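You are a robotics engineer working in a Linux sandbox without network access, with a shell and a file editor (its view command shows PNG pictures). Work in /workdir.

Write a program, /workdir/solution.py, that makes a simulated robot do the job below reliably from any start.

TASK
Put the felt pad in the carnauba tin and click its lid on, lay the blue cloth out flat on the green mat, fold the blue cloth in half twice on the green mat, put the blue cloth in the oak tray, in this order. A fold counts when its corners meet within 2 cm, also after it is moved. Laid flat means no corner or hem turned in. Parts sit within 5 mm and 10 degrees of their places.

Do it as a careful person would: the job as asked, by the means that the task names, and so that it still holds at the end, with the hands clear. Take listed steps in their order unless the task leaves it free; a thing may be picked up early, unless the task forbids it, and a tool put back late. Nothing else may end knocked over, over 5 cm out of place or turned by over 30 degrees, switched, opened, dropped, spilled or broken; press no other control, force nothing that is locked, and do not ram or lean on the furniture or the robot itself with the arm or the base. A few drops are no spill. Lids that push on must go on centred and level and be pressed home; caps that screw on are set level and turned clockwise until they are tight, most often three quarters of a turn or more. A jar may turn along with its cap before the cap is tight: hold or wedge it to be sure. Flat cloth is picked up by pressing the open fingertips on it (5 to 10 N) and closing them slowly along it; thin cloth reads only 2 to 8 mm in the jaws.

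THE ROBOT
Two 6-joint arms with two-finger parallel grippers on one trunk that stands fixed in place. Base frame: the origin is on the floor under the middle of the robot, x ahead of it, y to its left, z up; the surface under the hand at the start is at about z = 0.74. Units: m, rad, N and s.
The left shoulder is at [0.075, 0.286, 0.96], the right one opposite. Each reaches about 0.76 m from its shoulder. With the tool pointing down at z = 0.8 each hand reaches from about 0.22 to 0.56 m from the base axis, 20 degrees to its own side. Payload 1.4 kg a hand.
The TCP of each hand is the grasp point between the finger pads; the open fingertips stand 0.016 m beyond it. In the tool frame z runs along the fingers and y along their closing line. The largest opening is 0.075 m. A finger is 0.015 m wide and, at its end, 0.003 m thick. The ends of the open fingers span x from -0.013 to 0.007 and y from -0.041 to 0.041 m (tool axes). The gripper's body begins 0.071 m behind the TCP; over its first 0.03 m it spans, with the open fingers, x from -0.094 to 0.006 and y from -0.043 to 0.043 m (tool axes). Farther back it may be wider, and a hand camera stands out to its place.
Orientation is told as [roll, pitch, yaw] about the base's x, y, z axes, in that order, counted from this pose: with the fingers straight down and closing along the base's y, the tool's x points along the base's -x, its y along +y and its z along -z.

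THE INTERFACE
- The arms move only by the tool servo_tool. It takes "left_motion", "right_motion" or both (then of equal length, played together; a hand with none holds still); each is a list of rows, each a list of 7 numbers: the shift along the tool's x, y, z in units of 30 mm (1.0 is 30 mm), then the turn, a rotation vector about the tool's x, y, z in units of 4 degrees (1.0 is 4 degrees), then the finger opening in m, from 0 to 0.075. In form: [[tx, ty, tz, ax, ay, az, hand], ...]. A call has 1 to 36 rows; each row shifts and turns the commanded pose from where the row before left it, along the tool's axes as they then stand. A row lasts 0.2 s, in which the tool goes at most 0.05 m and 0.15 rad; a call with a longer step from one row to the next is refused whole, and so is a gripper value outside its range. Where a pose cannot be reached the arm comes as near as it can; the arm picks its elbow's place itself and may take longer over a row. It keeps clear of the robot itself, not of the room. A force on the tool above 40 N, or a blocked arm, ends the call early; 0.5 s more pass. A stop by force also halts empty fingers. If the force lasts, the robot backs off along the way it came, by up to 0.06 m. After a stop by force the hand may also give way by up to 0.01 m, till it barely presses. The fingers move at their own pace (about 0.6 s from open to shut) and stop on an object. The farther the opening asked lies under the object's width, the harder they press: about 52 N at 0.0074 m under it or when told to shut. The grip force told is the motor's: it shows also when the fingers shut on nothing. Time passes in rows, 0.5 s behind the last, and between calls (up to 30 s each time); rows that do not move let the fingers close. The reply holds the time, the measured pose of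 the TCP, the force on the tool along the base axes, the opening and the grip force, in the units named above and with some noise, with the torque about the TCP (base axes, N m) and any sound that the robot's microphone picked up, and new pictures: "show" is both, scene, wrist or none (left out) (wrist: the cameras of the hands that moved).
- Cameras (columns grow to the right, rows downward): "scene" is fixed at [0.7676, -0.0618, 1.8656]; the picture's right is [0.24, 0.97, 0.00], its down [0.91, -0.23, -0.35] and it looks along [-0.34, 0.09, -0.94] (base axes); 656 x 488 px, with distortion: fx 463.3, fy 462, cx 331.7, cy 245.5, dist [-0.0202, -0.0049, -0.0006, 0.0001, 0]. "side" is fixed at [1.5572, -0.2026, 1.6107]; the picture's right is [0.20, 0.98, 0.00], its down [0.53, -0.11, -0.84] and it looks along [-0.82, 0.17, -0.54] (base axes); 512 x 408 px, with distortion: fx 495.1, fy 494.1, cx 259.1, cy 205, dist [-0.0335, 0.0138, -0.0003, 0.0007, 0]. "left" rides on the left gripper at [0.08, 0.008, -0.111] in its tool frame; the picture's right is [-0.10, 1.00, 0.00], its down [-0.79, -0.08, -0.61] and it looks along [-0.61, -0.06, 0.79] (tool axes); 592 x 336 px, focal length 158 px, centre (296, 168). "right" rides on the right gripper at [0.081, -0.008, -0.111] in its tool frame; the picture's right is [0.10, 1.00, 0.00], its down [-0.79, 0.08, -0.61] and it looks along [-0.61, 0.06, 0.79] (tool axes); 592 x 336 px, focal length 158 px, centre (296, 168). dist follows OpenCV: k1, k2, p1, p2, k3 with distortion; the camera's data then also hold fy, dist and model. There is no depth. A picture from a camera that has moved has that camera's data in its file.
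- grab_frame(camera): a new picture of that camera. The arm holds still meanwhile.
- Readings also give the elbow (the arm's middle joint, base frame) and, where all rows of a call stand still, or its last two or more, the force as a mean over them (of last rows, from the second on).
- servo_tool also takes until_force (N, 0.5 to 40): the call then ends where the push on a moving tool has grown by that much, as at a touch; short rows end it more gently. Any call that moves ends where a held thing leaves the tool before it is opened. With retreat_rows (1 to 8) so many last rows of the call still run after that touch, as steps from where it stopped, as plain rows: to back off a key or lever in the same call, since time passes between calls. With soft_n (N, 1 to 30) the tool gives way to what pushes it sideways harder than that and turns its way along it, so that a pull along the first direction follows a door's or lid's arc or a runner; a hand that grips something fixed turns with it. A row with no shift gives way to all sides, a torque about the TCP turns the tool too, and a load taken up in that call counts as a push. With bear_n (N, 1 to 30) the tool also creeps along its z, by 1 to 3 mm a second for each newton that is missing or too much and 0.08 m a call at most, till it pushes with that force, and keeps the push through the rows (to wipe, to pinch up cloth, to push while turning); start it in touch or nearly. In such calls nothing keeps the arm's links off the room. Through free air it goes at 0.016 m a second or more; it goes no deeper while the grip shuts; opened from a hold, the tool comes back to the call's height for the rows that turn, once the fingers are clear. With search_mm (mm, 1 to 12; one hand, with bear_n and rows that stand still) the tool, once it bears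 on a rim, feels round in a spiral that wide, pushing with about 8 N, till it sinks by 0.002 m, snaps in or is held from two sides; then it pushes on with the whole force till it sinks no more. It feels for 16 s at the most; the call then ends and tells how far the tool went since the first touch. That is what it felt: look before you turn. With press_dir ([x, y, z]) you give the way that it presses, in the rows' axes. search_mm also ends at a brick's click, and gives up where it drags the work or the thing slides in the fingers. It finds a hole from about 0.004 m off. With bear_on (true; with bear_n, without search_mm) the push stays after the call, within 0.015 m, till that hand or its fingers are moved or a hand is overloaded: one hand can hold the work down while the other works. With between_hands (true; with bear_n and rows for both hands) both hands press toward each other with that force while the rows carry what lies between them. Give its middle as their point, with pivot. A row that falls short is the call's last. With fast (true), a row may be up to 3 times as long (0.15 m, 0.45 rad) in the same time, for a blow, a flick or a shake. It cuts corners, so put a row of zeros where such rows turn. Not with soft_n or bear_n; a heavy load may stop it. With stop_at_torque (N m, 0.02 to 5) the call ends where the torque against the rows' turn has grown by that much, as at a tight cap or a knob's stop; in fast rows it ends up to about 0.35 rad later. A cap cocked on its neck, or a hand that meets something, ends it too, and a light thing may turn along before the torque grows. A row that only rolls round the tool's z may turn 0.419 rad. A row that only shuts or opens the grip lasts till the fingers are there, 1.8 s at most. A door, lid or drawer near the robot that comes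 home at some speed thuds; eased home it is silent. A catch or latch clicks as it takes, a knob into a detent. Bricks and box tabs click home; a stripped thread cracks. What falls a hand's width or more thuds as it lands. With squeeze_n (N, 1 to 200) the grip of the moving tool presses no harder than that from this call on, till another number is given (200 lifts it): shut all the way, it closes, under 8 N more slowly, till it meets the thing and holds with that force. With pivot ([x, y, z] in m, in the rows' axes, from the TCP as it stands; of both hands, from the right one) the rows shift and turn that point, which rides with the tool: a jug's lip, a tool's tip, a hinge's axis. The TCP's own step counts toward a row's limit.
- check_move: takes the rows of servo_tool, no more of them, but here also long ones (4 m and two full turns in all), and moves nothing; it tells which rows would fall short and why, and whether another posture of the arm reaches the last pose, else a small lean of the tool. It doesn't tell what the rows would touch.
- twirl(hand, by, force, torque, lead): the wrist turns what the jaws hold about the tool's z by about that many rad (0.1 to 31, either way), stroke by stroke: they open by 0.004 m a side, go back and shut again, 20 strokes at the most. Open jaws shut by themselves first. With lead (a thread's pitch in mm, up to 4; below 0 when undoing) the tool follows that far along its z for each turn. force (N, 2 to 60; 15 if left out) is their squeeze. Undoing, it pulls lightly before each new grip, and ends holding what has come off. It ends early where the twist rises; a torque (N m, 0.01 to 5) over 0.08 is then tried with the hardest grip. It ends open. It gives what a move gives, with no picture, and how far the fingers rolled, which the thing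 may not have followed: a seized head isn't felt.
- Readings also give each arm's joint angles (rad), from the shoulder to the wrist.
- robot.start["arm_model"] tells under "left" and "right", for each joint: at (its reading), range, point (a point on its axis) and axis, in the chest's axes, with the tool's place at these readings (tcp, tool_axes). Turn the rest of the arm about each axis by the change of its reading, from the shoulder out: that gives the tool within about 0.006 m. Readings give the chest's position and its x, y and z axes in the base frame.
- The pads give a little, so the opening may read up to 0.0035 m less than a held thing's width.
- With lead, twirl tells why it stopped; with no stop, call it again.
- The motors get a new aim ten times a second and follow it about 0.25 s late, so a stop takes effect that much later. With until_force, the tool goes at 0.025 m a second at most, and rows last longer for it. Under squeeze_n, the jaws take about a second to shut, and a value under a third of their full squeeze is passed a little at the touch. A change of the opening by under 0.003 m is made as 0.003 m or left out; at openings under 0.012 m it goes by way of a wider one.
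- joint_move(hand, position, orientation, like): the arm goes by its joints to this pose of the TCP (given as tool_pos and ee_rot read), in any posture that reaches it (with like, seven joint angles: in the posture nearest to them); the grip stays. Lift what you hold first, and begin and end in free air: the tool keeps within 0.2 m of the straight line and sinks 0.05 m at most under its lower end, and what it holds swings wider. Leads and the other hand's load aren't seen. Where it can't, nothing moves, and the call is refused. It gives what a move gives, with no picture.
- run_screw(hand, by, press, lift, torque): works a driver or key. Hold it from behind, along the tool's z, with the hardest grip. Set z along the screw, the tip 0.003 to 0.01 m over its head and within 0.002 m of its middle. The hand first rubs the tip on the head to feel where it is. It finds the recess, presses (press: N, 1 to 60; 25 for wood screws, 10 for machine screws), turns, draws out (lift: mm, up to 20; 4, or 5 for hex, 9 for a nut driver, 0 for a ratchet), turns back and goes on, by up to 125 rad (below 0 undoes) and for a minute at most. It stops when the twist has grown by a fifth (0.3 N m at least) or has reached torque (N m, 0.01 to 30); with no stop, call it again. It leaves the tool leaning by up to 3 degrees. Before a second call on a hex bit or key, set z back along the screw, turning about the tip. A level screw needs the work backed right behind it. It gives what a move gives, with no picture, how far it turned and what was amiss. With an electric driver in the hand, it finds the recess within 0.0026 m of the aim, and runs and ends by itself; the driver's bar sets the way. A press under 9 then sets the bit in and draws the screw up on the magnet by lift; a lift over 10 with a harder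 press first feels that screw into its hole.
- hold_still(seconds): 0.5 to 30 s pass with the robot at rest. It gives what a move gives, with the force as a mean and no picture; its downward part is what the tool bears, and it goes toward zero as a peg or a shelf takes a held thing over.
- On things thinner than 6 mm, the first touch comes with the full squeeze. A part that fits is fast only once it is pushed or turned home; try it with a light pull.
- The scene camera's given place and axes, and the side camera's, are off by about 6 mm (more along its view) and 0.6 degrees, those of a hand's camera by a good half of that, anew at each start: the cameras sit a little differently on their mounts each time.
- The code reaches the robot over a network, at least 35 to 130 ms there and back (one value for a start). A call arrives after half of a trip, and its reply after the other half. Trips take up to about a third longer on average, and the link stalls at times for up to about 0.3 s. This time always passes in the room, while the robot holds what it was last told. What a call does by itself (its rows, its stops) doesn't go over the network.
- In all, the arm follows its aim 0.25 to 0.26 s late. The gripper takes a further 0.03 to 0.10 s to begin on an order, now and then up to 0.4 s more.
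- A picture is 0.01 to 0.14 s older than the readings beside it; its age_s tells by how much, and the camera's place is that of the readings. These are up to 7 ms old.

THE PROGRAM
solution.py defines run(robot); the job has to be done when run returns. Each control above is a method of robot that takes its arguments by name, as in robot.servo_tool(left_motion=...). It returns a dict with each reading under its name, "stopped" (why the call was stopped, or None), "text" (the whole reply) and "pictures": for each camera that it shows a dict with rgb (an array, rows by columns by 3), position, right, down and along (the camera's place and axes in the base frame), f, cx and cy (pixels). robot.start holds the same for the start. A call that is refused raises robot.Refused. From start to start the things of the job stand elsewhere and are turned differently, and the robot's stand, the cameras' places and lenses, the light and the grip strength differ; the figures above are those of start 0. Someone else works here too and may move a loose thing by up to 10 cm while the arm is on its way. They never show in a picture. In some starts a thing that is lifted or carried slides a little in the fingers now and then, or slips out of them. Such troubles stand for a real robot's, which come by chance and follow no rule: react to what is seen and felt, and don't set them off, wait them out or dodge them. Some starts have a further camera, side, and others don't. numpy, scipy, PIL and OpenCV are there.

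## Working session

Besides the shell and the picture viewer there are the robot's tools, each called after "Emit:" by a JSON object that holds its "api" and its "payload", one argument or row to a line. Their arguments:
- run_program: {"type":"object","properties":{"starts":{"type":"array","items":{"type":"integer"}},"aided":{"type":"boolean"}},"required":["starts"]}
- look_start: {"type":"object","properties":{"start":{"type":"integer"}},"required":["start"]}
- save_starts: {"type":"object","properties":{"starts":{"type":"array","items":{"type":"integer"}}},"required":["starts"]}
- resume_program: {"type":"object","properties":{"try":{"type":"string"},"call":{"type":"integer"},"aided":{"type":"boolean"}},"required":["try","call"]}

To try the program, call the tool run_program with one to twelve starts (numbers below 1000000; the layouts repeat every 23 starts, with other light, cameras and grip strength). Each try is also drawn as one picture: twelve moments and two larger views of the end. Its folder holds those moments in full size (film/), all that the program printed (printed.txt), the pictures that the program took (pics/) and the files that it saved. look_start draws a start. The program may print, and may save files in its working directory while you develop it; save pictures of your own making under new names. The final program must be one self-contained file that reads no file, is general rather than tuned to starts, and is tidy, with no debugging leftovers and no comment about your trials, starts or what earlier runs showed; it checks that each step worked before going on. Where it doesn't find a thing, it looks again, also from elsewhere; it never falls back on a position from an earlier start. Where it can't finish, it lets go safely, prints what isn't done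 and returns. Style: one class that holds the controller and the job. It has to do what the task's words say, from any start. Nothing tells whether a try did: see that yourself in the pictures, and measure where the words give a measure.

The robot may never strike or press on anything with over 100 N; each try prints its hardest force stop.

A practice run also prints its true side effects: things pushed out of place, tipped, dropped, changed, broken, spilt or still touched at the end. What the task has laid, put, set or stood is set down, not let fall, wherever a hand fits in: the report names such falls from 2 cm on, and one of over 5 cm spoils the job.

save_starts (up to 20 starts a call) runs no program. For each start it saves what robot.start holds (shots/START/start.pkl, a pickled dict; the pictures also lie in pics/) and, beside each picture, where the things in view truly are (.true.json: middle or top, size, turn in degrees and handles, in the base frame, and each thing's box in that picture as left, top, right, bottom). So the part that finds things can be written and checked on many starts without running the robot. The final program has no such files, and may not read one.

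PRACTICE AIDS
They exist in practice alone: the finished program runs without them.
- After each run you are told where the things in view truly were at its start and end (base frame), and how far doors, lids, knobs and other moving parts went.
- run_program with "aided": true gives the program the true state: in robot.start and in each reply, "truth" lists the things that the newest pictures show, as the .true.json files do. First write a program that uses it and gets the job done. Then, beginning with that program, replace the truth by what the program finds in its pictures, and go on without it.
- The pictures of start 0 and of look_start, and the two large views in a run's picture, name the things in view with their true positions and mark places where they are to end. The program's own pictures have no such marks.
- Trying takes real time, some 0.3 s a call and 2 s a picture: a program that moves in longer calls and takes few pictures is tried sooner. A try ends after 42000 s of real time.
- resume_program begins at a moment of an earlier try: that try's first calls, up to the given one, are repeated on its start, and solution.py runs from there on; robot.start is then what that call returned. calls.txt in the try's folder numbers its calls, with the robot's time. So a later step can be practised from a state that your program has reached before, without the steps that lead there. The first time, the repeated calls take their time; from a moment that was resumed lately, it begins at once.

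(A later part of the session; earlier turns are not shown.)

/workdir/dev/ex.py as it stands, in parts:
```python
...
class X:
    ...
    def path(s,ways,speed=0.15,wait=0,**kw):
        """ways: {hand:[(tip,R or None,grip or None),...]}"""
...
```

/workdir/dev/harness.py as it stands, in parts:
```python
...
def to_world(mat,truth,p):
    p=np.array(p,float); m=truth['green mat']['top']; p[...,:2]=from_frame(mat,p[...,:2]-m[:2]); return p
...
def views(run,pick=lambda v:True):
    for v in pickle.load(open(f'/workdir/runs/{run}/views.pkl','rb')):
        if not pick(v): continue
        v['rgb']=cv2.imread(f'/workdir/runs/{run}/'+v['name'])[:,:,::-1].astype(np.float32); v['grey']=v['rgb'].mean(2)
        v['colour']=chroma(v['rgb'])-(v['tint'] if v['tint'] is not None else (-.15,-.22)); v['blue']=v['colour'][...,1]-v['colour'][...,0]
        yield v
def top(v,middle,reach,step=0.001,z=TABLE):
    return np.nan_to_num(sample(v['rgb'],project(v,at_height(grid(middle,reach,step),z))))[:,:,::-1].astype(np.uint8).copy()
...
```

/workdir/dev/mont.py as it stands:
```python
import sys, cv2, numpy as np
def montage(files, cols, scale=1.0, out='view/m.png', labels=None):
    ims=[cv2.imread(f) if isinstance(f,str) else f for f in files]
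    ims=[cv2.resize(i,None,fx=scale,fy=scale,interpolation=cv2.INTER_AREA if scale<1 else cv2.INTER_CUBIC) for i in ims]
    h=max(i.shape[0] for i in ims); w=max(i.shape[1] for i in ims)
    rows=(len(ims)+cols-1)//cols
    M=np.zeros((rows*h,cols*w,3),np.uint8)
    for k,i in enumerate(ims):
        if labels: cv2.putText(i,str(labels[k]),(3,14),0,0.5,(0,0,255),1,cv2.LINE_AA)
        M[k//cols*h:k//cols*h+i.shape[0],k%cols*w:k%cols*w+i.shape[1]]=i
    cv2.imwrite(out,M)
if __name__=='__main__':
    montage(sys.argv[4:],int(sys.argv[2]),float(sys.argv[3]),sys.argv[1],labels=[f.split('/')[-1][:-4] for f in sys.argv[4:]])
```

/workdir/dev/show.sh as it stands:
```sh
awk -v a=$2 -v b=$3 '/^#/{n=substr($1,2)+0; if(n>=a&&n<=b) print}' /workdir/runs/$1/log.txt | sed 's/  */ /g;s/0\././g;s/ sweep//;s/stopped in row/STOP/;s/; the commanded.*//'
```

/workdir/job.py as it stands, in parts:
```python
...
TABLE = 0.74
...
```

View /workdir/view/m.png

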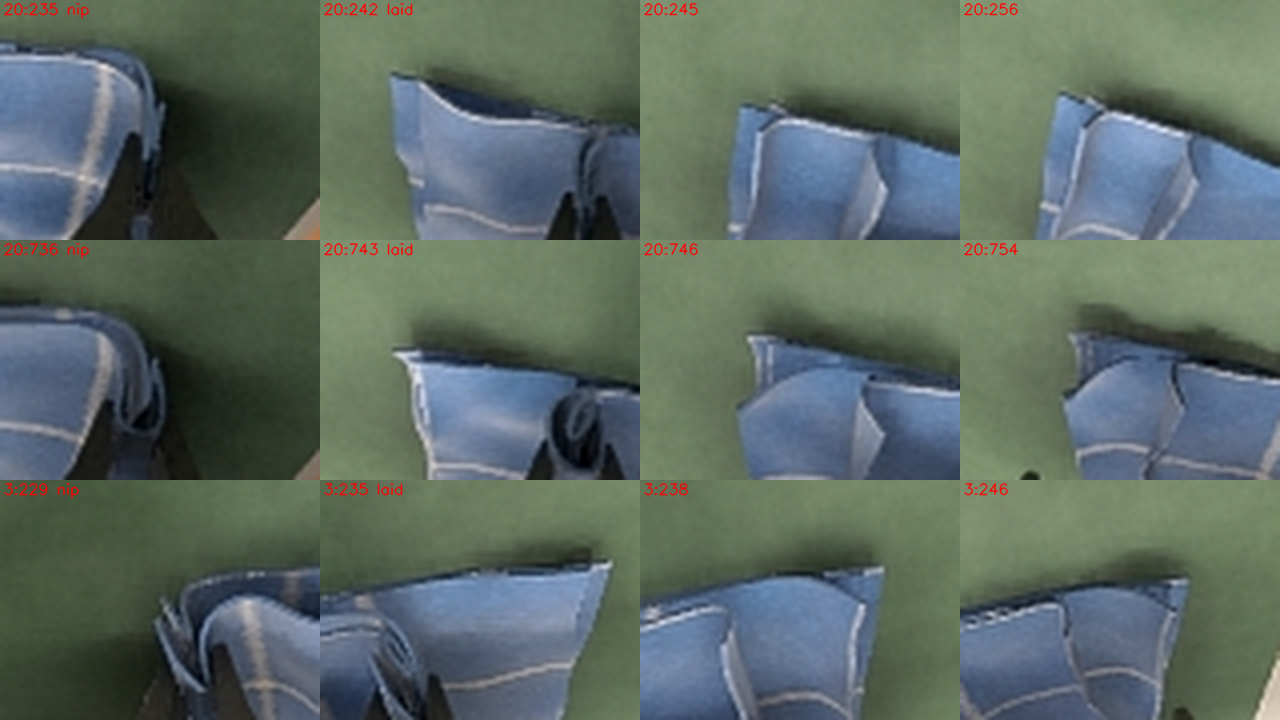

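```bash
cd /workdir; cat > dev/t.py <<'E'
import sys; sys.path.insert(0,'/workdir/dev')
from harness import *
from mont import montage
L=[];N=[]
for r,a,b in (('15',265,295),('15',620,641),('18',632,665),('20',765,786),('22',724,725),('2',280,288)):
    for v in list(views('174_start'+r,lambda v:v['tag']=='f2' and a<=v['n']<=b))[-2:]:
        m=v['tray'][:2]+[0,.13] if r!='22' else np.array([.55,-.1]); im=top(v,m,.28,.0022,TABLE+.015)
        for p in to_world(v['mat'],v['truth'],v['truth']['blue cloth']['own_corners']): cv2.circle(im,tuple(int(x) for x in ((p[:2]-m+.28)/.0022)[::-1]),2,(0,0,255),-1)
        L.append(im); N.append(f"{r}:{v['n']}")
montage(L,5,1,labels=N)
E
python dev/t.py; for x in "15 276 284" "18 644 652" "20 773 780"; do set -- $x; sh dev/show.sh 174_start$1 $2 $3 | cut -c1-150; echo; done; grep -h "40 N\|force" runs/174_*/log.txt | cut -c1-210 | sed 's/  */ /g'
```

```text
#276 t466+1.4 r[ .459 -.189 .742] F[-1 -1 6] w75.0 g0 stops so far: 1, the hardest at 41 N
#277 t471+4.6 r[ .455 -.189 .742] F[0 0 3] w13.1 g3 stops so far: 1, the hardest at 41 N
#278 t472+.9 gather r[ .456 -.188 .743] F[1 1 1] w12.9 g2 stops so far: 1, the hardest at 41 N
#279 t473+1.0 r[ .456 -.188 .743] F[ 0 -1 2] w8.7 g5 stops so far: 1, the hardest at 41 N
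#280 t474+1.0 r[ .456 -.187 .743] F[2 0 2] w6.4 g25 stops so far: 1, the hardest at 41 N
#281 t481+7.3 r[ .536 -.51 .765] F[-3 1 1] w6.4 g25 stops so far: 1, the hardest at 41 N
#282 t483+1.5 pat_down r[ .536 -.51 .763] F[-2 0 0] w5.4 g0 stops so far: 1, the hardest at 41 N
#283 t484+1.0 pat_down r[ .534 -.509 .802] F[ 4 -1 1] w5.4 g0 stops so far: 1, the hardest at 41 N
#284 t485+1.2 pat_down r[ .519 -.471 .799] F[-2 1 -1] w7.6 g0 stops so far: 1, the hardest at 41 N

#644 t1181+4.6 r[ .564 -.301 .741] F[-1 0 4] w13.0 g3 stops so far: 1, the hardest at 40 N
#645 t1182+.8 gather r[ .566 -.304 .744] F[-4 0 0] w12.6 g1 stops so far: 1, the hardest at 40 N
#646 t1183+1.1 r[ .568 -.303 .745] F[-4 1 0] w8.5 g7 stops so far: 1, the hardest at 40 N
#647 t1184+1.0 r[ .568 -.303 .745] F[-1 0 0] w6.7 g30 stops so far: 1, the hardest at 40 N
#648 t1190+6.8 r[ .413 -.582 .758] F[0 1 0] w6.7 g30 stops so far: 1, the hardest at 40 N
#649 t1192+1.1 pat_down r[ .413 -.583 .758] F[-1 0 0] w49.8 g0 stops so far: 1, the hardest at 40 N
#650 t1193+1.0 pat_down r[ .412 -.582 .799] F[ 0 1 -1] w49.8 g0 stops so far: 1, the hardest at 40 N
#651 t1194+1.1 pat_down r[ .432 -.55 .798] F[ 2 -1 0] w8.2 g0 stops so far: 1, the hardest at 40 N
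#652 t1196+2.8 pat_down r[ .402 -.598 .755] F[0 0 1] w8.2 g0 stops so far: 1, the hardest at 40 N

#773 t1355+1.4 r[ .443 -.288 .743] F[2 1 8] w75.0 g0 
#774 t1360+4.5 r[ .438 -.289 .743] F[0 0 8] w13.2 g3 
#775 t1361+.8 gather r[ .439 -.289 .744] F[-2 1 3] w12.9 g2 
#776 t1362+.9 r[ .439 -.288 .744] F[0 0 1] w8.7 g6 
#777 t1362+1.0 r[ .439 -.288 .744] F[0 0 2] w6.7 g26 
#778 t1370+7.0 r[ .649 -.547 .767] F[-4 2 1] w6.4 g25 
#779 t1371+1.2 pat_down r[ .65 -.549 .765] F[2 0 1] w5.1 g0 
#780 t1372+.9 pat_down r[ .641 -.546 .787] F[-2 0 -1] w5.1 g0 

#679 t1321+2.4 stroke r[ 0.565 -0.083 0.785] F[1 1 0] w37.8 g0 stopped in row 9 (right hand): the force on the tool passed its limit at 41 N (the readings are from after the stop) (hand on the other arm); the 
#260 t428+1.8 stroke l[0.546 0.046 0.786] F[1 0 0] w38.2 g1 stopped in row 7 (left hand): the force on the tool passed its limit at 41 N (the readings are from after the stop) (hand on the other arm); the comma
#376 t651+1.6 sweep l[0.284 0.12 0.745] F[0 0 0] w38.2 g0 r[ 0.435 -0.082 0.744] F[1 0 0] w37.8 g0 stopped in row 4 (right hand): the force on the tool passed its limit at 52 N (the readings are from after th
#609 t1062+2.6 stroke l[0.538 0.033 0.791] F[0 0 1] w37.8 g0 stopped in row 10 (left hand): the force on the tool passed its limit at 53 N (the readings are from after the stop) (hand on the other arm); the com
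#411 t731+3.3 stroke r[ 0.505 -0.073 0.748] F[-1 2 5] w38.6 g1 stopped in row 14 (right hand): the force on the tool passed its limit at 40 N (the readings are from after the stop) (hand on the other arm); t
#412 t733+2.6 stroke r[ 0.56 -0.09 0.803] F[1 0 0] w38.6 g0 stops so far: 1, the hardest at 40 N
#413 t735+1.3 stroke l[0.554 0.089 0.799] F[-4 1 0] w71.8 g0 stops so far: 1, the hardest at 40 N
#414 t740+5.4 park l[0.179 0.547 0.985] F[1 0 0] w74.9 g0 r[ 0.18 -0.554 0.966] F[ 0 0 -1] w74.9 g0 stops so far: 1, the hardest at 40 N
#417 t746+6.1 hover l[0.67 0.017 0.788] F[ 2 -1 -1] w37.9 g0 stops so far: 1, the hardest at 40 N
#418 t747+0.8 sweep l[0.672 0.017 0.757] F[-3 1 0] w37.9 g0 stops so far: 1, the hardest at 40 N
#419 t748+0.9 settle l[0.673 0.015 0.754] F[-2 1 1] w37.9 g0 stops so far: 1, the hardest at 40 N
#420 t749+1.0 settle l[0.674 0.015 0.756] F[-1 1 0] w37.9 g0 stops so far: 1, the hardest at 40 N
#421 t750+1.3 sweep l[0.674 0.011 0.744] F[-4 3 9] w37.9 g0 stops so far: 1, the hardest at 40 N
#422 t754+3.5 sweep l[0.68 0.006 0.752] F[ 0 -1 0] w7.7 g0 stopped in row 5 (left hand): the held thing left the tool; the commanded pose is now the measured one stops so far: 1, the hardest at 40 N
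#423 t754+0.8 aim_here l[0.68 0.006 0.753] F[-3 2 1] w7.7 g1 stops so far: 1, the hardest at 40 N
#424 t755+0.7 aim_here r[ 0.18 -0.554 0.966] F[0 0 0] w74.9 g0 stops so far: 1, the hardest at 40 N
#425 t756+1.3 sweep l[0.675 0.007 0.745] F[-2 1 7] w7.8 g0 stops so far: 1, the hardest at 40 N
#426 t758+1.5 sweep l[0.677 0.009 0.745] F[-1 0 7] w5.0 g0 stops so far: 1, the hardest at 40 N
#427 t759+0.9 sweep l[0.676 0.009 0.745] F[ 1 -1 7] w2.6 g18 stops so far: 1, the hardest at 40 N
#428 t760+1.0 sweep l[0.678 0.011 0.749] F[-4 3 2] w2.6 g18 stops so far: 1, the hardest at 40 N
#429 t761+0.9 sweep l[0.675 0.012 0.758] F[ 2 -1 0] w2.6 g17 stops so far: 1, the hardest at 40 N
#430 t769+7.9 sweep l[0.434 0.298 0.773] F[ 1 0 -1] w2.6 g18 stops so far: 1, the hardest at 40 N
#431 t770+1.1 sweep l[0.435 0.328 0.755] F[ 0 -1 1] w2.6 g18 stops so far: 1, the hardest at 40 N
#432 t771+1.0 sweep l[0.434 0.328 0.754] F[0 0 1] w37.6 g0 stops so far: 1, the hardest at 40 N
#433 t772+1.1 sweep l[0.425 0.33 0.797] F[ 1 0 -1] w37.6 g0 stops so far: 1, the hardest at 40 N
#434 t776+4.2 park l[0.182 0.549 0.978] F[0 0 0] w75.0 g0 stops so far: 1, the hardest at 40 N
#437 t783+6.6 hover l[0.423 0.365 0.792] F[0 0 1] w38.1 g0 r[0.516 0.143 0.792] F[ 0 -1 0] w37.9 g0 stops so far: 1, the hardest at 40 N
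#438 t784+0.8 sweep l[0.428 0.35 0.761] F[0 0 1] w38.1 g0 r[0.513 0.152 0.759] F[-3 -4 1] w37.9 g0 stops so far: 1, the hardest at 40 N
#439 t784+0.9 settle l[0.428 0.347 0.757] F[0 0 0] w38.1 g0 r[0.513 0.161 0.76 ] F[-1 -1 1] w37.9 g0 stops so far: 1, the hardest at 40 N
#440 t785+1.0 settle r[0.511 0.157 0.751] F[ 1 0 -1] w37.9 g0 stops so far: 1, the hardest at 40 N
#441 t787+1.5 sweep l[0.431 0.348 0.745] F[ 0 0 10] w38.1 g0 r[0.509 0.16 0.743] F[-1 -2 8] w37.9 g0 stops so far: 1, the hardest at 40 N
#442 t789+2.5 sweep l[0.43 0.347 0.748] F[1 0 1] w7.4 g1 r[0.515 0.165 0.749] F[0 1 0] w7.5 g1 stopped in row 5 (left hand): the held thing left the tool; the commanded pose is now the measured one stops so fa
#443 t790+0.8 aim_here l[0.43 0.347 0.748] F[0 0 1] w7.4 g1 stops so far: 1, the hardest at 40 N
#444 t791+0.7 aim_here r[0.515 0.166 0.75 ] F[0 2 0] w7.4 g0 stops so far: 1, the hardest at 40 N
#445 t792+1.6 sweep l[0.43 0.347 0.745] F[-2 0 10] w7.4 g2 r[0.512 0.163 0.744] F[1 0 6] w7.5 g1 stops so far: 1, the hardest at 40 N
#446 t794+1.4 sweep l[0.43 0.347 0.746] F[ 0 -1 7] w5.3 g2 r[0.513 0.163 0.743] F[0 1 8] w5.0 g1 stops so far: 1, the hardest at 40 N
#447 t796+1.6 sweep l[0.43 0.347 0.746] F[ 0 1 10] w3.8 g15 r[0.513 0.163 0.743] F[0 0 8] w3.5 g13 stops so far: 1, the hardest at 40 N
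#448 t796+1.0 sweep l[0.431 0.348 0.747] F[0 0 4] w3.8 g15 r[0.516 0.162 0.748] F[2 3 0] w3.5 g14 stops so far: 1, the hardest at 40 N
#449 t798+1.0 sweep l[0.427 0.347 0.757] F[ 1 1 -1] w3.8 g15 r[0.51 0.157 0.752] F[-2 -2 1] w3.5 g13 stops so far: 1, the hardest at 40 N
#450 t803+5.2 sweep l[0.259 0.006 1.074] F[-1 0 -1] w3.7 g15 r[ 0.26 -0.167 1.075] F[1 1 0] w3.5 g13 stops so far: 1, the hardest at 40 N
#451 t804+0.9 sweep l[0.261 0.019 1.074] F[-2 -1 0] w3.7 g14 r[ 0.259 -0.183 1.076] F[-1 1 0] w3.5 g13 stops so far: 1, the hardest at 40 N
#452 t805+1.0 sweep l[0.259 0.033 1.073] F[ 0 -2 2] w3.7 g14 r[ 0.26 -0.197 1.077] F[ 0 0 -1] w3.5 g13 stops so far: 1, the hardest at 40 N
#453 t806+0.9 sweep l[0.26 0.046 1.075] F[ 1 -2 1] w3.5 g14 r[ 0.26 -0.207 1.077] F[0 2 0] w3.5 g13 stops so far: 1, the hardest at 40 N
#454 t806+1.0 sweep l[0.261 0.05 1.08 ] F[ 1 -4 1] w3.7 g15 r[ 0.264 -0.212 1.078] F[-1 4 2] w3.5 g13 stops so far: 1, the hardest at 40 N
#455 t812+5.8 sweep l[0.659 0.043 0.752] F[-3 1 1] w3.5 g14 r[ 0.66 -0.206 0.75 ] F[-2 0 1] w3.5 g13 stops so far: 1, the hardest at 40 N
#456 t813+0.9 sweep l[0.663 0.041 0.756] F[0 0 0] w37.4 g0 r[ 0.66 -0.207 0.75 ] F[0 0 0] w38.6 g0 stops so far: 1, the hardest at 40 N
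#457 t814+1.0 sweep l[0.643 0.048 0.788] F[ 2 -1 -1] w37.4 g0 r[ 0.643 -0.201 0.786] F[ 0 0 -1] w38.6 g0 stops so far: 1, the hardest at 40 N
#458 t819+5.2 park l[0.179 0.551 0.981] F[1 0 2] w74.7 g0 r[ 0.182 -0.548 0.976] F[1 0 0] w75.0 g0 stops so far: 1, the hardest at 40 N
#461 t825+5.5 hover l[0.518 0.024 0.792] F[ 3 -2 0] w37.8 g0 r[ 0.567 -0.237 0.797] F[2 0 0] w38.1 g0 stops so far: 1, the hardest at 40 N
#462 t826+0.8 sweep l[0.519 0.023 0.762] F[ 4 -2 -1] w37.8 g0 r[ 0.566 -0.235 0.763] F[ 1 -1 1] w38.1 g0 stops so far: 1, the hardest at 40 N
#463 t827+0.9 settle l[0.52 0.022 0.754] F[ 0 -1 1] w37.8 g0 r[ 0.566 -0.236 0.758] F[-2 0 -1] w38.1 g0 stops so far: 1, the hardest at 40 N
#464 t828+1.0 settle r[ 0.566 -0.236 0.755] F[ 0 -1 1] w38.1 g0 stops so far: 1, the hardest at 40 N
#465 t829+1.3 sweep l[0.519 0.022 0.741] F[-1 1 8] w37.6 g0 r[ 0.564 -0.236 0.74 ] F[-1 0 6] w38.1 g0 stops so far: 1, the hardest at 40 N
#466 t831+2.2 sweep l[0.519 0.019 0.741] F[ 0 -2 10] w8.2 g8 r[ 0.561 -0.234 0.74 ] F[0 1 7] w7.5 g2 stops so far: 1, the hardest at 40 N
#467 t832+1.3 sweep r[ 0.561 -0.234 0.74 ] F[-2 0 6] w5.0 g1 stops so far: 1, the hardest at 40 N
#468 t833+0.9 sweep r[ 0.56 -0.234 0.74 ] F[-1 0 7] w1.9 g42 stops so far: 1, the hardest at 40 N
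#469 t834+0.8 sweep l[0.521 0.019 0.744] F[ 2 -3 2] w7.7 g6 r[ 0.561 -0.233 0.742] F[4 0 2] w1.9 g42 stops so far: 1, the hardest at 40 N
#470 t835+0.9 sweep l[0.516 0.021 0.753] F[ 4 -3 0] w6.7 g0 r[ 0.562 -0.233 0.754] F[1 1 0] w1.9 g42 stops so far: 1, the hardest at 40 N
#471 t836+1.3 sweep l[0.521 0.02 0.755] F[ 2 -1 0] w47.8 g0 stops so far: 1, the hardest at 40 N
#472 t837+1.0 settle l[0.525 0.019 0.76 ] F[ 2 -2 0] w47.8 g0 stops so far: 1, the hardest at 40 N
#473 t838+0.9 settle l[0.525 0.019 0.758] F[ 2 -1 0] w47.8 g0 stops so far: 1, the hardest at 40 N
#474 t840+1.5 sweep l[0.521 0.018 0.742] F[ 1 -1 9] w47.7 g0 stops so far: 1, the hardest at 40 N
#475 t843+3.4 sweep l[0.519 0.014 0.742] F[-1 0 8] w8.2 g0 stops so far: 1, the hardest at 40 N
#476 t845+1.5 sweep l[0.519 0.013 0.742] F[-2 0 7] w4.6 g1 stops so far: 1, the hardest at 40 N
#477 t846+1.4 sweep l[0.519 0.013 0.742] F[ 1 -2 9] w3.4 g13 stops so far: 1, the hardest at 40 N
#478 t847+0.8 sweep l[0.522 0.013 0.743] F[-3 2 0] w3.2 g13 stops so far: 1, the hardest at 40 N
#479 t848+0.9 sweep l[0.521 0.015 0.753] F[1 0 0] w3.2 g13 stops so far: 1, the hardest at 40 N
#480 t852+4.1 sweep l[0.728 0.029 1.073] F[-2 2 -2] w3.2 g13 r[ 0.729 -0.193 1.076] F[-2 -1 -2] w1.8 g42 stops so far: 1, the hardest at 40 N
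#481 t853+0.9 sweep l[0.73 0.042 1.065] F[ 4 -3 1] w3.2 g13 r[ 0.729 -0.203 1.073] F[4 1 1] w1.8 g41 stops so far: 1, the hardest at 40 N
#482 t854+1.0 sweep l[0.726 0.046 1.067] F[ 2 -2 1] w3.2 g13 r[ 0.729 -0.208 1.068] F[1 1 0] w1.8 g41 stops so far: 1, the hardest at 40 N
#483 t861+7.3 sweep l[0.299 0.04 0.747] F[ 1 -1 0] w3.2 g13 r[ 0.301 -0.204 0.748] F[0 0 1] w1.8 g41 stops so far: 1, the hardest at 40 N
#484 t862+0.9 sweep l[0.299 0.041 0.747] F[1 1 3] w38.1 g0 r[ 0.3 -0.205 0.748] F[ 1 0 -1] w37.8 g0 stops so far: 1, the hardest at 40 N
#485 t863+1.2 sweep l[0.291 0.051 0.792] F[ 0 0 -1] w38.2 g0 r[ 0.293 -0.208 0.795] F[-1 -1 -1] w37.8 g0 stops so far: 1, the hardest at 40 N
#486 t868+4.5 park l[0.179 0.549 0.979] F[-1 -1 0] w74.7 g0 r[ 0.182 -0.548 0.982] F[-2 2 -1] w75.0 g0 stops so far: 1, the hardest at 40 N
#489 t874+6.5 hover l[0.529 0.061 0.793] F[ 0 -2 0] w37.8 g0 r[ 0.577 -0.21 0.794] F[4 0 1] w38.1 g0 stops so far: 1, the hardest at 40 N
#490 t875+0.8 sweep l[0.529 0.06 0.761] F[-3 3 0] w37.8 g0 r[ 0.576 -0.209 0.764] F[1 0 1] w38.1 g0 stops so far: 1, the hardest at 40 N
#491 t876+0.9 settle l[0.525 0.063 0.75 ] F[ 1 -1 0] w37.8 g0 r[ 0.575 -0.209 0.756] F[-1 0 0] w38.1 g0 stops so far: 1, the hardest at 40 N
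#492 t877+1.0 settle l[0.525 0.06 0.755] F[-2 0 0] w37.8 g0 stops so far: 1, the hardest at 40 N
#493 t878+1.3 sweep l[0.528 0.058 0.742] F[ 3 -2 8] w37.6 g0 r[ 0.576 -0.21 0.74 ] F[0 1 5] w38.1 g0 stops so far: 1, the hardest at 40 N
#494 t880+2.4 sweep l[0.524 0.06 0.741] F[-2 0 9] w7.7 g6 r[ 0.576 -0.209 0.74 ] F[0 0 8] w7.7 g2 stops so far: 1, the hardest at 40 N
#495 t882+1.5 sweep l[0.525 0.059 0.742] F[-2 2 8] w5.1 g1 r[ 0.576 -0.209 0.74 ] F[0 0 6] w5.3 g0 stops so far: 1, the hardest at 40 N
#496 t884+1.5 sweep l[0.524 0.059 0.742] F[-2 1 6] w2.9 g9 r[ 0.576 -0.209 0.74 ] F[ 0 -1 9] w2.9 g8 stops so far: 1, the hardest at 40 N
#497 t884+0.7 sweep l[0.525 0.059 0.744] F[ 2 -1 1] w2.9 g9 r[ 0.577 -0.208 0.742] F[ 1 -1 1] w2.9 g8 stops so far: 1, the hardest at 40 N
#498 t886+1.3 sweep l[0.526 0.06 0.755] F[-2 1 0] w2.7 g8 r[ 0.575 -0.21 0.758] F[ 4 1 -1] w2.9 g8 stops so far: 1, the hardest at 40 N
#499 t890+4.4 sweep l[0.261 0.036 1.073] F[1 0 0] w2.6 g8 r[ 0.261 -0.202 1.077] F[0 0 1] w2.9 g7 stops so far: 1, the hardest at 40 N
#500 t891+1.0 sweep l[0.26 0.05 1.073] F[ 0 -2 1] w2.6 g8 r[ 0.261 -0.215 1.076] F[-1 1 0] w2.9 g7 stops so far: 1, the hardest at 40 N
#501 t892+1.0 sweep l[0.262 0.056 1.075] F[ 1 -3 1] w2.6 g8 r[ 0.26 -0.224 1.078] F[0 2 0] w2.9 g7 stops so far: 1, the hardest at 40 N
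#502 t898+5.8 sweep l[0.659 0.051 0.751] F[-2 1 -1] w2.4 g6 r[ 0.66 -0.217 0.749] F[-4 0 0] w2.7 g7 stops so far: 1, the hardest at 40 N
#503 t899+1.1 sweep l[0.665 0.048 0.755] F[0 1 0] w38.4 g0 r[ 0.662 -0.217 0.751] F[-1 0 0] w37.8 g0 stops so far: 1, the hardest at 40 N
#504 t900+1.2 sweep l[0.649 0.061 0.79 ] F[ 2 -2 -1] w38.4 g0 r[ 0.65 -0.216 0.793] F[1 0 0] w37.8 g0 stops so far: 1, the hardest at 40 N
#505 t906+6.0 park l[0.183 0.548 0.981] F[0 1 0] w74.9 g0 r[ 0.18 -0.55 0.98] F[0 0 0] w75.0 g0 stops so far: 1, the hardest at 40 N
#508 t911+5.3 pull_hem l[0.421 0.08 0.767] F[1 0 1] w0.0 g40 r[ 0.393 -0.191 0.77 ] F[0 0 0] w0.0 g40 stops so far: 1, the hardest at 40 N
#509 t912+1.0 settle r[ 0.39 -0.192 0.766] F[ 0 -1 0] w0.0 g41 stops so far: 1, the hardest at 40 N
#510 t914+1.3 sweep l[0.419 0.08 0.744] F[-2 1 7] w0.0 g41 r[ 0.39 -0.193 0.742] F[-1 0 6] w0.0 g40 stops so far: 1, the hardest at 40 N
#511 t917+3.2 sweep l[0.336 0.063 0.745] F[ 1 -2 7] w0.0 g41 r[ 0.33 -0.231 0.743] F[2 2 6] w0.0 g41 stops so far: 1, the hardest at 40 N
#512 t918+0.9 sweep l[0.333 0.065 0.779] F[ 0 1 -1] w0.0 g41 r[ 0.33 -0.231 0.782] F[ 0 0 -2] w0.0 g41 stops so far: 1, the hardest at 40 N
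#513 t922+4.4 park l[0.18 0.548 0.982] F[-1 -1 0] w75.0 g0 r[ 0.181 -0.55 0.981] F[ 0 2 -1] w74.9 g0 stops so far: 1, the hardest at 40 N
#515 t928+5.4 open_corner l[0.612 0.062 0.784] F[ 3 -2 -1] w75.0 g0 r[ 0.368 -0.17 0.783] F[0 0 0] w74.9 g0 stops so far: 1, the hardest at 40 N
#516 t929+1.5 stroke r[ 0.368 -0.17 0.782] F[0 1 0] w71.8 g0 stops so far: 1, the hardest at 40 N
#517 t930+1.5 stroke r[ 0.365 -0.172 0.741] F[-1 -1 11] w71.8 g0 stops so far: 1, the hardest at 40 N
#518 t933+2.8 stroke l[0.603 0.056 0.777] F[ 1 -1 0] w38.4 g0 stops so far: 1, the hardest at 40 N
< truncated lines 131-141 >
...tops so far: 1, the hardest at 40 N
#531 t969+5.0 park l[0.18 0.551 0.975] F[1 1 0] w75.0 g0 r[ 0.181 -0.549 0.98 ] F[-1 1 0] w74.9 g0 stops so far: 1, the hardest at 40 N
#534 t974+5.2 pull_hem l[0.359 0.048 0.766] F[ 0 -1 1] w0.0 g38 r[ 0.334 -0.198 0.771] F[0 0 0] w0.0 g38 stops so far: 1, the hardest at 40 N
#535 t975+0.9 settle r[ 0.331 -0.201 0.764] F[0 1 1] w0.0 g38 stops so far: 1, the hardest at 40 N
#536 t977+1.7 sweep l[0.358 0.048 0.744] F[0 0 8] w0.0 g37 r[ 0.332 -0.201 0.743] F[-2 -1 8] w0.0 g37 stops so far: 1, the hardest at 40 N
#537 t979+2.1 sweep l[0.333 0.057 0.745] F[ 4 -4 6] w0.0 g38 r[ 0.326 -0.226 0.743] F[1 5 8] w0.0 g37 stops so far: 1, the hardest at 40 N
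#538 t980+1.0 sweep l[0.332 0.059 0.776] F[0 0 0] w0.0 g38 r[ 0.325 -0.229 0.781] F[ 0 -1 -1] w0.0 g38 stops so far: 1, the hardest at 40 N
#539 t985+4.6 park l[0.179 0.548 0.979] F[ 1 -1 -1] w74.6 g0 r[ 0.182 -0.548 0.979] F[ 0 1 -1] w75.0 g0 stops so far: 1, the hardest at 40 N
#542 t990+5.8 pull_hem l[0.598 0.062 0.767] F[-2 1 1] w0.0 g41 r[ 0.58 -0.197 0.769] F[-1 0 0] w0.0 g41 stops so far: 1, the hardest at 40 N
#543 t992+1.3 sweep l[0.598 0.061 0.743] F[1 0 8] w0.0 g40 r[ 0.578 -0.196 0.741] F[0 1 3] w0.0 g40 stops so far: 1, the hardest at 40 N
#544 t994+2.2 sweep l[0.6 0.071 0.743] F[ 0 -2 6] w0.0 g40 r[ 0.58 -0.226 0.741] F[-3 4 4] w0.0 g40 stops so far: 1, the hardest at 40 N
#545 t995+1.2 sweep l[0.594 0.072 0.772] F[ 4 -2 -1] w0.0 g41 r[ 0.578 -0.225 0.778] F[0 0 0] w0.0 g41 stops so far: 1, the hardest at 40 N
#546 t1000+4.7 park l[0.184 0.55 0.978] F[0 0 0] w74.9 g0 r[ 0.182 -0.55 0.979] F[ 0 0 -1] w75.0 g0 stops so far: 1, the hardest at 40 N
#548 t1005+5.4 hover l[0.464 0.072 0.791] F[0 0 0] w71.8 g0 r[ 0.453 -0.211 0.794] F[-1 0 0] w72.0 g0 stops so far: 1, the hardest at 40 N
#549 t1006+0.7 sweep l[0.464 0.073 0.76 ] F[-1 0 1] w71.8 g0 r[ 0.454 -0.21 0.763] F[0 0 1] w72.0 g0 stops so far: 1, the hardest at 40 N
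#550 t1007+1.0 settle l[0.463 0.073 0.757] F[0 1 0] w71.8 g0 r[ 0.453 -0.211 0.756] F[-1 0 1] w72.0 g0 stops so far: 1, the hardest at 40 N
#553 t1008+0.9 sweep l[0.463 0.073 0.758] F[-1 0 0] w71.8 g0 r[ 0.45 -0.211 0.757] F[0 0 0] w72.0 g0 stops so far: 1, the hardest at 40 N
#554 t1009+0.9 settle l[0.464 0.072 0.757] F[0 0 0] w71.8 g0 stops so far: 1, the hardest at 40 N
#555 t1010+1.0 settle l[0.462 0.073 0.755] F[0 0 0] w71.8 g0 r[ 0.451 -0.211 0.757] F[ 0 0 -1] w72.0 g0 stops so far: 1, the hardest at 40 N
#556 t1011+1.3 sweep l[0.461 0.071 0.741] F[ 0 0 12] w71.7 g0 r[ 0.451 -0.21 0.741] F[ 0 0 12] w72.0 g0 stops so far: 1, the hardest at 40 N
#557 t1014+3.0 sweep l[0.461 0.073 0.741] F[ 0 1 11] w6.9 g2 r[ 0.451 -0.211 0.741] F[ 0 1 12] w7.7 g4 stops so far: 1, the hardest at 40 N
#558 t1015+1.3 sweep l[0.464 0.075 0.743] F[ 2 -2 2] w2.6 g41 r[ 0.451 -0.212 0.743] F[0 0 1] w5.0 g1 stopped in row 1 (right hand): the held thing left the tool; the commanded pose is now the measured one st
#559 t1016+0.8 aim_here l[0.464 0.074 0.744] F[ 0 -1 1] w5.1 g0 stops so far: 1, the hardest at 40 N
#560 t1017+0.7 aim_here r[ 0.451 -0.212 0.743] F[1 0 0] w5.0 g1 stops so far: 1, the hardest at 40 N
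#561 t1018+1.0 sweep l[0.462 0.073 0.741] F[ 1 -1 9] w5.1 g0 r[ 0.451 -0.211 0.74 ] F[-1 0 12] w5.0 g0 stops so far: 1, the hardest at 40 N
#562 t1019+1.6 sweep l[0.462 0.073 0.741] F[ 0 0 10] w2.9 g8 r[ 0.451 -0.211 0.741] F[ 0 1 11] w3.4 g23 stops so far: 1, the hardest at 40 N
#563 t1020+0.8 sweep l[0.463 0.073 0.743] F[ 0 -1 1] w3.0 g8 r[ 0.452 -0.213 0.743] F[2 0 1] w3.4 g23 stops so far: 1, the hardest at 40 N
#564 t1021+1.0 sweep l[0.462 0.075 0.756] F[-1 0 -2] w3.0 g7 r[ 0.451 -0.212 0.758] F[-1 0 -1] w3.4 g22 stops so far: 1, the hardest at 40 N
#567 t1024+3.3 sweep l[0.628 0.073 0.919] F[-2 2 -2] w2.9 g8 r[ 0.627 -0.211 0.917] F[-3 0 -1] w3.4 g23 stops so far: 1, the hardest at 40 N
#568 t1030+5.0 sweep l[0.371 0.073 0.753] F[0 0 0] w2.9 g8 r[ 0.37 -0.213 0.753] F[0 0 1] w3.4 g23 stops so far: 1, the hardest at 40 N
#569 t1030+0.9 sweep l[0.372 0.073 0.754] F[-1 1 3] w23.8 g0 r[ 0.37 -0.213 0.753] F[0 0 0] w24.3 g0 stops so far: 1, the hardest at 40 N
#570 t1031+1.0 sweep l[0.352 0.077 0.793] F[ 1 0 -1] w23.8 g0 r[ 0.352 -0.215 0.795] F[ 1 1 -1] w24.3 g0 stops so far: 1, the hardest at 40 N
#571 t1037+5.4 park l[0.18 0.551 0.979] F[ 0 -1 -1] w74.7 g0 r[ 0.181 -0.55 0.98 ] F[-1 1 -1] w75.0 g0 stops so far: 1, the hardest at 40 N
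#573 t1042+5.3 swivel l[0.382 0.058 0.773] F[-2 1 1] w0.0 g37 r[ 0.482 -0.201 0.771] F[2 1 0] w0.0 g40 stops so far: 1, the hardest at 40 N
#574 t1044+1.6 sweep l[0.38 0.061 0.743] F[-2 1 7] w0.0 g37 r[ 0.479 -0.201 0.741] F[-1 0 6] w0.0 g41 stops so far: 1, the hardest at 40 N
#575 t1048+4.8 sweep l[0.572 0.044 0.742] F[-5 2 8] w0.0 g37 r[ 0.311 -0.069 0.742] F[ 0 -1 6] w0.0 g41 stops so far: 1, the hardest at 40 N
#576 t1050+1.0 sweep l[0.577 0.039 0.772] F[ 0 -1 0] w0.0 g37 r[ 0.316 -0.056 0.782] F[ 1 1 -1] w0.0 g41 stops so far: 1, the hardest at 40 N
#577 t1055+5.2 park l[0.18 0.551 0.978] F[1 1 1] w74.6 g0 stops so far: 1, the hardest at 40 N
#578 t1059+4.1 park r[ 0.179 -0.55 0.982] F[ 0 1 -1] w75.0 g0 stops so far: 1, the hardest at 40 N
#580 t1064+5.5 hover l[0.305 0.099 0.793] F[1 0 1] w50.6 g0 r[ 0.3 -0.143 0.791] F[ 1 -1 2] w49.9 g0 stops so far: 1, the hardest at 40 N
#581 t1065+1.0 sweep l[0.302 0.038 0.762] F[0 1 0] w50.6 g0 r[ 0.3 -0.08 0.759] F[ 0 -1 1] w49.9 g0 stops so far: 1, the hardest at 40 N
#582 t1066+0.9 settle l[0.301 0.035 0.756] F[-1 1 0] w50.6 g0 r[ 0.301 -0.079 0.756] F[ 0 -1 0] w49.9 g0 stops so far: 1, the hardest at 40 N
#585 t1067+0.9 sweep l[0.302 0.038 0.758] F[ 0 0 -1] w50.6 g0 r[ 0.301 -0.075 0.757] F[-1 0 0] w49.9 g0 stops so far: 1, the hardest at 40 N
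#586 t1068+1.0 settle l[0.302 0.039 0.758] F[ 2 -1 0] w50.6 g0 stops so far: 1, the hardest at 40 N
#587 t1069+1.3 sweep l[0.302 0.038 0.747] F[-1 2 12] w50.4 g0 r[ 0.303 -0.073 0.744] F[-3 -2 13] w49.8 g0 stops so far: 1, the hardest at 40 N
#588 t1072+2.5 sweep l[0.318 0.04 0.747] F[-1 2 13] w9.0 g11 r[ 0.319 -0.071 0.744] F[-2 -4 11] w7.4 g0 stops so far: 1, the hardest at 40 N
#589 t1074+1.7 sweep r[ 0.321 -0.071 0.745] F[-2 -3 12] w5.0 g1 stops so far: 1, the hardest at 40 N
#590 t1075+1.5 sweep r[ 0.321 -0.07 0.745] F[-1 -2 11] w3.8 g13 stops so far: 1, the hardest at 40 N
#591 t1077+2.0 sweep l[0.322 0.039 0.749] F[0 0 0] w5.1 g20 r[ 0.322 -0.069 0.746] F[1 0 1] w3.8 g13 stopped in row 1 (left hand): the held thing left the tool; the commanded pose is now the measured one stops
#592 t1078+0.8 sweep l[0.322 0.039 0.747] F[-1 2 5] w5.1 g20 r[ 0.322 -0.07 0.746] F[-1 -1 3] w3.8 g14 stops so far: 1, the hardest at 40 N
#593 t1079+1.5 sweep l[0.323 0.041 0.757] F[ 1 0 -1] w8.0 g0 r[ 0.32 -0.072 0.757] F[-1 0 -2] w3.8 g13 stops so far: 1, the hardest at 40 N
#594 t1081+1.2 sweep l[0.303 0.034 0.757] F[ 0 0 -1] w59.8 g0 stops so far: 1, the hardest at 40 N
#595 t1082+1.4 sweep l[0.305 0.033 0.746] F[-2 1 13] w59.5 g0 stops so far: 1, the hardest at 40 N
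#596 t1084+2.2 sweep l[0.323 0.034 0.747] F[-4 1 13] w9.8 g21 stops so far: 1, the hardest at 40 N
#597 t1085+0.7 sweep l[0.326 0.033 0.748] F[-1 1 4] w9.8 g21 stops so far: 1, the hardest at 40 N
#598 t1086+0.9 sweep l[0.325 0.036 0.756] F[ 0 -1 0] w9.8 g21 stops so far: 1, the hardest at 40 N
#600 t1089+3.5 sweep l[0.454 0.039 0.81 ] F[0 1 0] w9.8 g21 r[ 0.463 -0.072 0.812] F[-3 -2 1] w3.8 g13 stops so far: 1, the hardest at 40 N
#603 t1092+2.9 sweep l[0.536 0.052 0.757] F[ 3 -2 0] w9.8 g21 r[ 0.55 -0.055 0.761] F[-2 -2 1] w3.8 g14 stops so far: 1, the hardest at 40 N
#604 t1093+1.0 settle l[0.535 0.052 0.756] F[-1 3 0] w9.8 g21 r[ 0.55 -0.054 0.76 ] F[-1 -1 1] w3.8 g13 stops so far: 1, the hardest at 40 N
#605 t1094+0.9 settle l[0.535 0.052 0.756] F[0 3 0] w9.8 g21 stops so far: 1, the hardest at 40 N
#607 t1096+1.8 sweep l[0.538 0.052 0.756] F[-1 2 -1] w55.8 g0 r[ 0.554 -0.054 0.76 ] F[ 1 -1 2] w55.7 g0 stops so far: 1, the hardest at 40 N
#608 t1097+1.0 sweep l[0.539 0.052 0.797] F[-2 1 0] w55.8 g0 r[ 0.552 -0.056 0.796] F[0 1 0] w55.7 g0 stops so far: 1, the hardest at 40 N
#610 t1098+1.6 stroke_hem l[0.536 0.079 0.798] F[ 2 -1 0] w55.8 g0 r[ 0.551 -0.083 0.798] F[1 1 1] w55.7 g0 stops so far: 1, the hardest at 40 N
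#611 t1100+1.0 stroke r[ 0.502 -0.062 0.782] F[ 3 0 -1] w72.2 g0 stops so far: 1, the hardest at 40 N
#612 t1101+1.7 stroke r[ 0.502 -0.062 0.745] F[ 2 -1 12] w72.2 g0 stops so far: 1, the hardest at 40 N
#613 t1103+2.0 stroke l[0.538 0.054 0.785] F[0 3 3] w37.8 g0 stops so far: 1, the hardest at 40 N
#614 t1107+3.7 stroke l[0.608 0.053 0.759] F[-3 2 2] w37.8 g0 stops so far: 1, the hardest at 40 N
#615 t1109+2.0 stroke l[0.537 0.078 0.804] F[-3 0 -1] w37.8 g0 stops so far: 1, the hardest at 40 N
#616 t1110+1.6 stroke r[ 0.548 -0.082 0.801] F[-3 -1 0] w71.5 g0 stops so far: 1, the hardest at 40 N
#618 t1112+1.1 stroke l[0.49 0.046 0.783] F[ 2 -1 -1] w71.8 g0 stops so far: 1, the hardest at 40 N
#619 t1114+1.9 stroke l[0.489 0.047 0.745] F[ 0 1 11] w71.7 g0 stops so far: 1, the hardest at 40 N
#620 t1116+2.0 stroke r[ 0.549 -0.064 0.781] F[ 0 -3 2] w37.8 g0 stops so far: 1, the hardest at 40 N
#621 t1119+3.7 stroke r[ 0.615 -0.053 0.757] F[-7 -4 2] w37.8 g0 stops so far: 1, the hardest at 40 N
#622 t1121+2.1 stroke r[ 0.55 -0.082 0.801] F[-3 -1 0] w37.8 g0 stops so far: 1, the hardest at 40 N
#623 t1123+1.5 stroke l[0.537 0.076 0.804] F[1 0 1] w71.8 g0 stops so far: 1, the hardest at 40 N
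#624 t1128+5.4 park l[0.181 0.551 0.978] F[0 1 1] w74.9 g0 r[ 0.183 -0.552 0.981] F[0 0 0] w75.0 g0 stops so far: 1, the hardest at 40 N
#627 t1135+6.5 steer r[ 0.564 -0.003 0.78 ] F[-4 -2 0] w75.0 g0 stops so far: 1, the hardest at 40 N
#628 t1136+1.4 steer r[ 0.558 -0.005 0.744] F[4 2 6] w74.9 g0 stops so far: 1, the hardest at 40 N
#629 t1143+7.1 steer r[ 0.579 -0.116 0.743] F[1 3 6] w74.9 g0 stops so far: 1, the hardest at 40 N
#630 t1144+1.0 steer r[ 0.576 -0.115 0.774] F[3 1 0] w75.0 g0 stops so far: 1, the hardest at 40 N
#631 t1149+4.6 park r[ 0.181 -0.554 0.981] F[ 0 -1 1] w75.0 g0 stops so far: 1, the hardest at 40 N
#633 t1154+4.8 steer r[ 0.581 -0.112 0.784] F[4 1 0] w75.0 g0 stops so far: 1, the hardest at 40 N
#634 t1155+1.3 steer r[ 0.574 -0.114 0.743] F[-2 -1 5] w75.0 g0 stops so far: 1, the hardest at 40 N
#635 t1162+7.2 steer r[ 0.604 -0.235 0.743] F[-2 1 4] w74.9 g0 stops so far: 1, the hardest at 40 N
#636 t1163+1.0 steer r[ 0.601 -0.235 0.773] F[-1 1 0] w75.0 g0 stops so far: 1, the hardest at 40 N
#637 t1167+4.3 park r[ 0.183 -0.551 0.981] F[0 0 1] w75.0 g0 stops so far: 1, the hardest at 40 N
#639 t1172+4.7 hover r[ 0.569 -0.306 0.795] F[-3 0 0] w75.0 g0 stops so far: 1, the hardest at 40 N
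#640 t1173+0.8 sweep r[ 0.569 -0.305 0.763] F[0 0 0] w75.0 g0 stops so far: 1, the hardest at 40 N
#641 t1174+0.9 settle r[ 0.569 -0.303 0.758] F[1 0 0] w75.0 g0 stops so far: 1, the hardest at 40 N
#642 t1175+1.0 settle r[ 0.566 -0.302 0.755] F[-4 -1 0] w75.0 g0 stops so far: 1, the hardest at 40 N
#643 t1176+1.4 sweep r[ 0.567 -0.303 0.741] F[-4 -1 6] w75.0 g0 stops so far: 1, the hardest at 40 N
#644 t1181+4.6 sweep r[ 0.564 -0.301 0.741] F[-1 0 4] w13.0 g3 stops so far: 1, the hardest at 40 N
#645 t1182+0.8 gather r[ 0.566 -0.304 0.744] F[-4 0 0] w12.6 g1 stops so far: 1, the hardest at 40 N
#646 t1183+1.1 sweep r[ 0.568 -0.303 0.745] F[-4 1 0] w8.5 g7 stops so far: 1, the hardest at 40 N
#647 t1184+1.0 sweep r[ 0.568 -0.303 0.745] F[-1 0 0] w6.7 g30 stops so far: 1, the hardest at 40 N
#648 t1190+6.8 sweep r[ 0.413 -0.582 0.758] F[0 1 0] w6.7 g30 stops so far: 1, the hardest at 40 N
#649 t1192+1.1 pat_down r[ 0.413 -0.583 0.758] F[-1 0 0] w49.8 g0 stops so far: 1, the hardest at 40 N
#650 t1193+1.0 pat_down r[ 0.412 -0.582 0.799] F[ 0 1 -1] w49.8 g0 stops so far: 1, the hardest at 40 N
#651 t1194+1.1 pat_down r[ 0.432 -0.55 0.798] F[ 2 -1 0] w8.2 g0 stops so far: 1, the hardest at 40 N
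#652 t1196+2.8 pat_down r[ 0.402 -0.598 0.755] F[0 0 1] w8.2 g0 stops so far: 1, the hardest at 40 N
#653 t1197+0.9 pat_down r[ 0.403 -0.599 0.796] F[ 0 0 -1] w8.2 g0 stops so far: 1, the hardest at 40 N
#654 t1202+4.8 park r[ 0.182 -0.552 0.982] F[ 1 -1 2] w75.0 g0 stops so far: 1, the hardest at 40 N
#657 t1206+4.3 hover r[ 0.492 -0.445 0.803] F[-1 0 0] w38.1 g0 stops so far: 1, the hardest at 40 N
#658 t1207+0.7 sweep r[ 0.492 -0.445 0.771] F[-2 0 0] w38.1 g0 stops so far: 1, the hardest at 40 N
#659 t1208+1.0 settle r[ 0.49 -0.445 0.765] F[0 1 1] w38.1 g0 stops so far: 1, the hardest at 40 N
#660 t1210+1.3 sweep r[ 0.491 -0.447 0.751] F[ 2 -1 8] w38.1 g0 stops so far: 1, the hardest at 40 N
#661 t1212+2.2 sweep r[ 0.485 -0.444 0.751] F[-1 0 9] w7.5 g4 stops so far: 1, the hardest at 40 N
#662 t1213+1.1 sweep r[ 0.485 -0.443 0.753] F[1 0 1] w5.3 g0 stopped in row 1 (right hand): the held thing left the tool; the commanded pose is now the measured one stops so far: 1, the hardest at 40 N
#663 t1214+1.2 aim_here l[0.181 0.551 0.978] F[-1 0 0] w74.9 g0 stops so far: 1, the hardest at 40 N
#664 t1215+1.3 aim_here r[ 0.485 -0.445 0.754] F[-2 1 0] w5.4 g1 stops so far: 1, the hardest at 40 N
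#665 t1217+1.3 sweep r[ 0.486 -0.445 0.751] F[ 1 -1 8] w3.8 g25 stops so far: 1, the hardest at 40 N
#666 t1218+1.4 sweep r[ 0.49 -0.444 0.754] F[ 1 -2 0] w2.7 g40 stops so far: 1, the hardest at 40 N
#667 t1220+1.5 sweep r[ 0.487 -0.443 0.765] F[ 1 1 -1] w4.5 g1 stops so far: 1, the hardest at 40 N
#668 t1221+1.2 sweep r[ 0.487 -0.446 0.766] F[0 0 0] w48.2 g0 stops so far: 1, the hardest at 40 N
#669 t1222+1.0 settle r[ 0.489 -0.45 0.767] F[0 1 0] w48.2 g0 stops so far: 1, the hardest at 40 N
#670 t1223+0.9 settle r[ 0.49 -0.45 0.766] F[ 0 -1 0] w48.2 g0 stops so far: 1, the hardest at 40 N
#671 t1224+1.4 sweep r[ 0.489 -0.45 0.75 ] F[-1 -1 8] w48.0 g0 stops so far: 1, the hardest at 40 N
#672 t1231+7.3 sweep r[ 0.48 -0.446 0.749] F[-2 0 9] w8.8 g20 stops so far: 1, the hardest at 40 N
#673 t1232+0.8 sweep r[ 0.482 -0.445 0.751] F[-2 1 3] w8.8 g20 stops so far: 1, the hardest at 40 N
#674 t1233+0.9 sweep r[ 0.485 -0.447 0.762] F[-2 0 0] w8.6 g19 stops so far: 1, the hardest at 40 N
#675 t1236+2.7 sweep r[ 0.463 -0.399 0.949] F[-2 0 -2] w7.7 g0 stopped in row 11 (right hand): the held thing left the tool; the commanded pose is now the measured one stops so far: 1, the hardest at 40 N
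#676 t1236+0.8 aim_here l[0.181 0.551 0.978] F[-1 0 0] w74.9 g0 stops so far: 1, the hardest at 40 N
#677 t1237+0.7 aim_here r[ 0.463 -0.399 0.949] F[ 0 -1 0] w7.7 g0 stops so far: 1, the hardest at 40 N
#678 t1245+7.8 sweep r[0.431 0.102 0.961] F[-2 -2 0] w7.7 g0 stops so far: 1, the hardest at 40 N
#679 t1248+2.7 sweep r[0.433 0.29 0.76 ] F[1 2 0] w7.7 g0 stops so far: 1, the hardest at 40 N
#680 t1249+1.0 sweep r[0.432 0.29 0.759] F[-1 -1 0] w37.8 g0 stops so far: 1, the hardest at 40 N
#681 t1250+0.9 sweep r[0.417 0.268 0.786] F[2 2 0] w37.8 g0 stops so far: 1, the hardest at 40 N
#682 t1256+6.6 park r[ 0.18 -0.551 0.98 ] F[0 1 0] w75.0 g0 stops so far: 1, the hardest at 40 N
```

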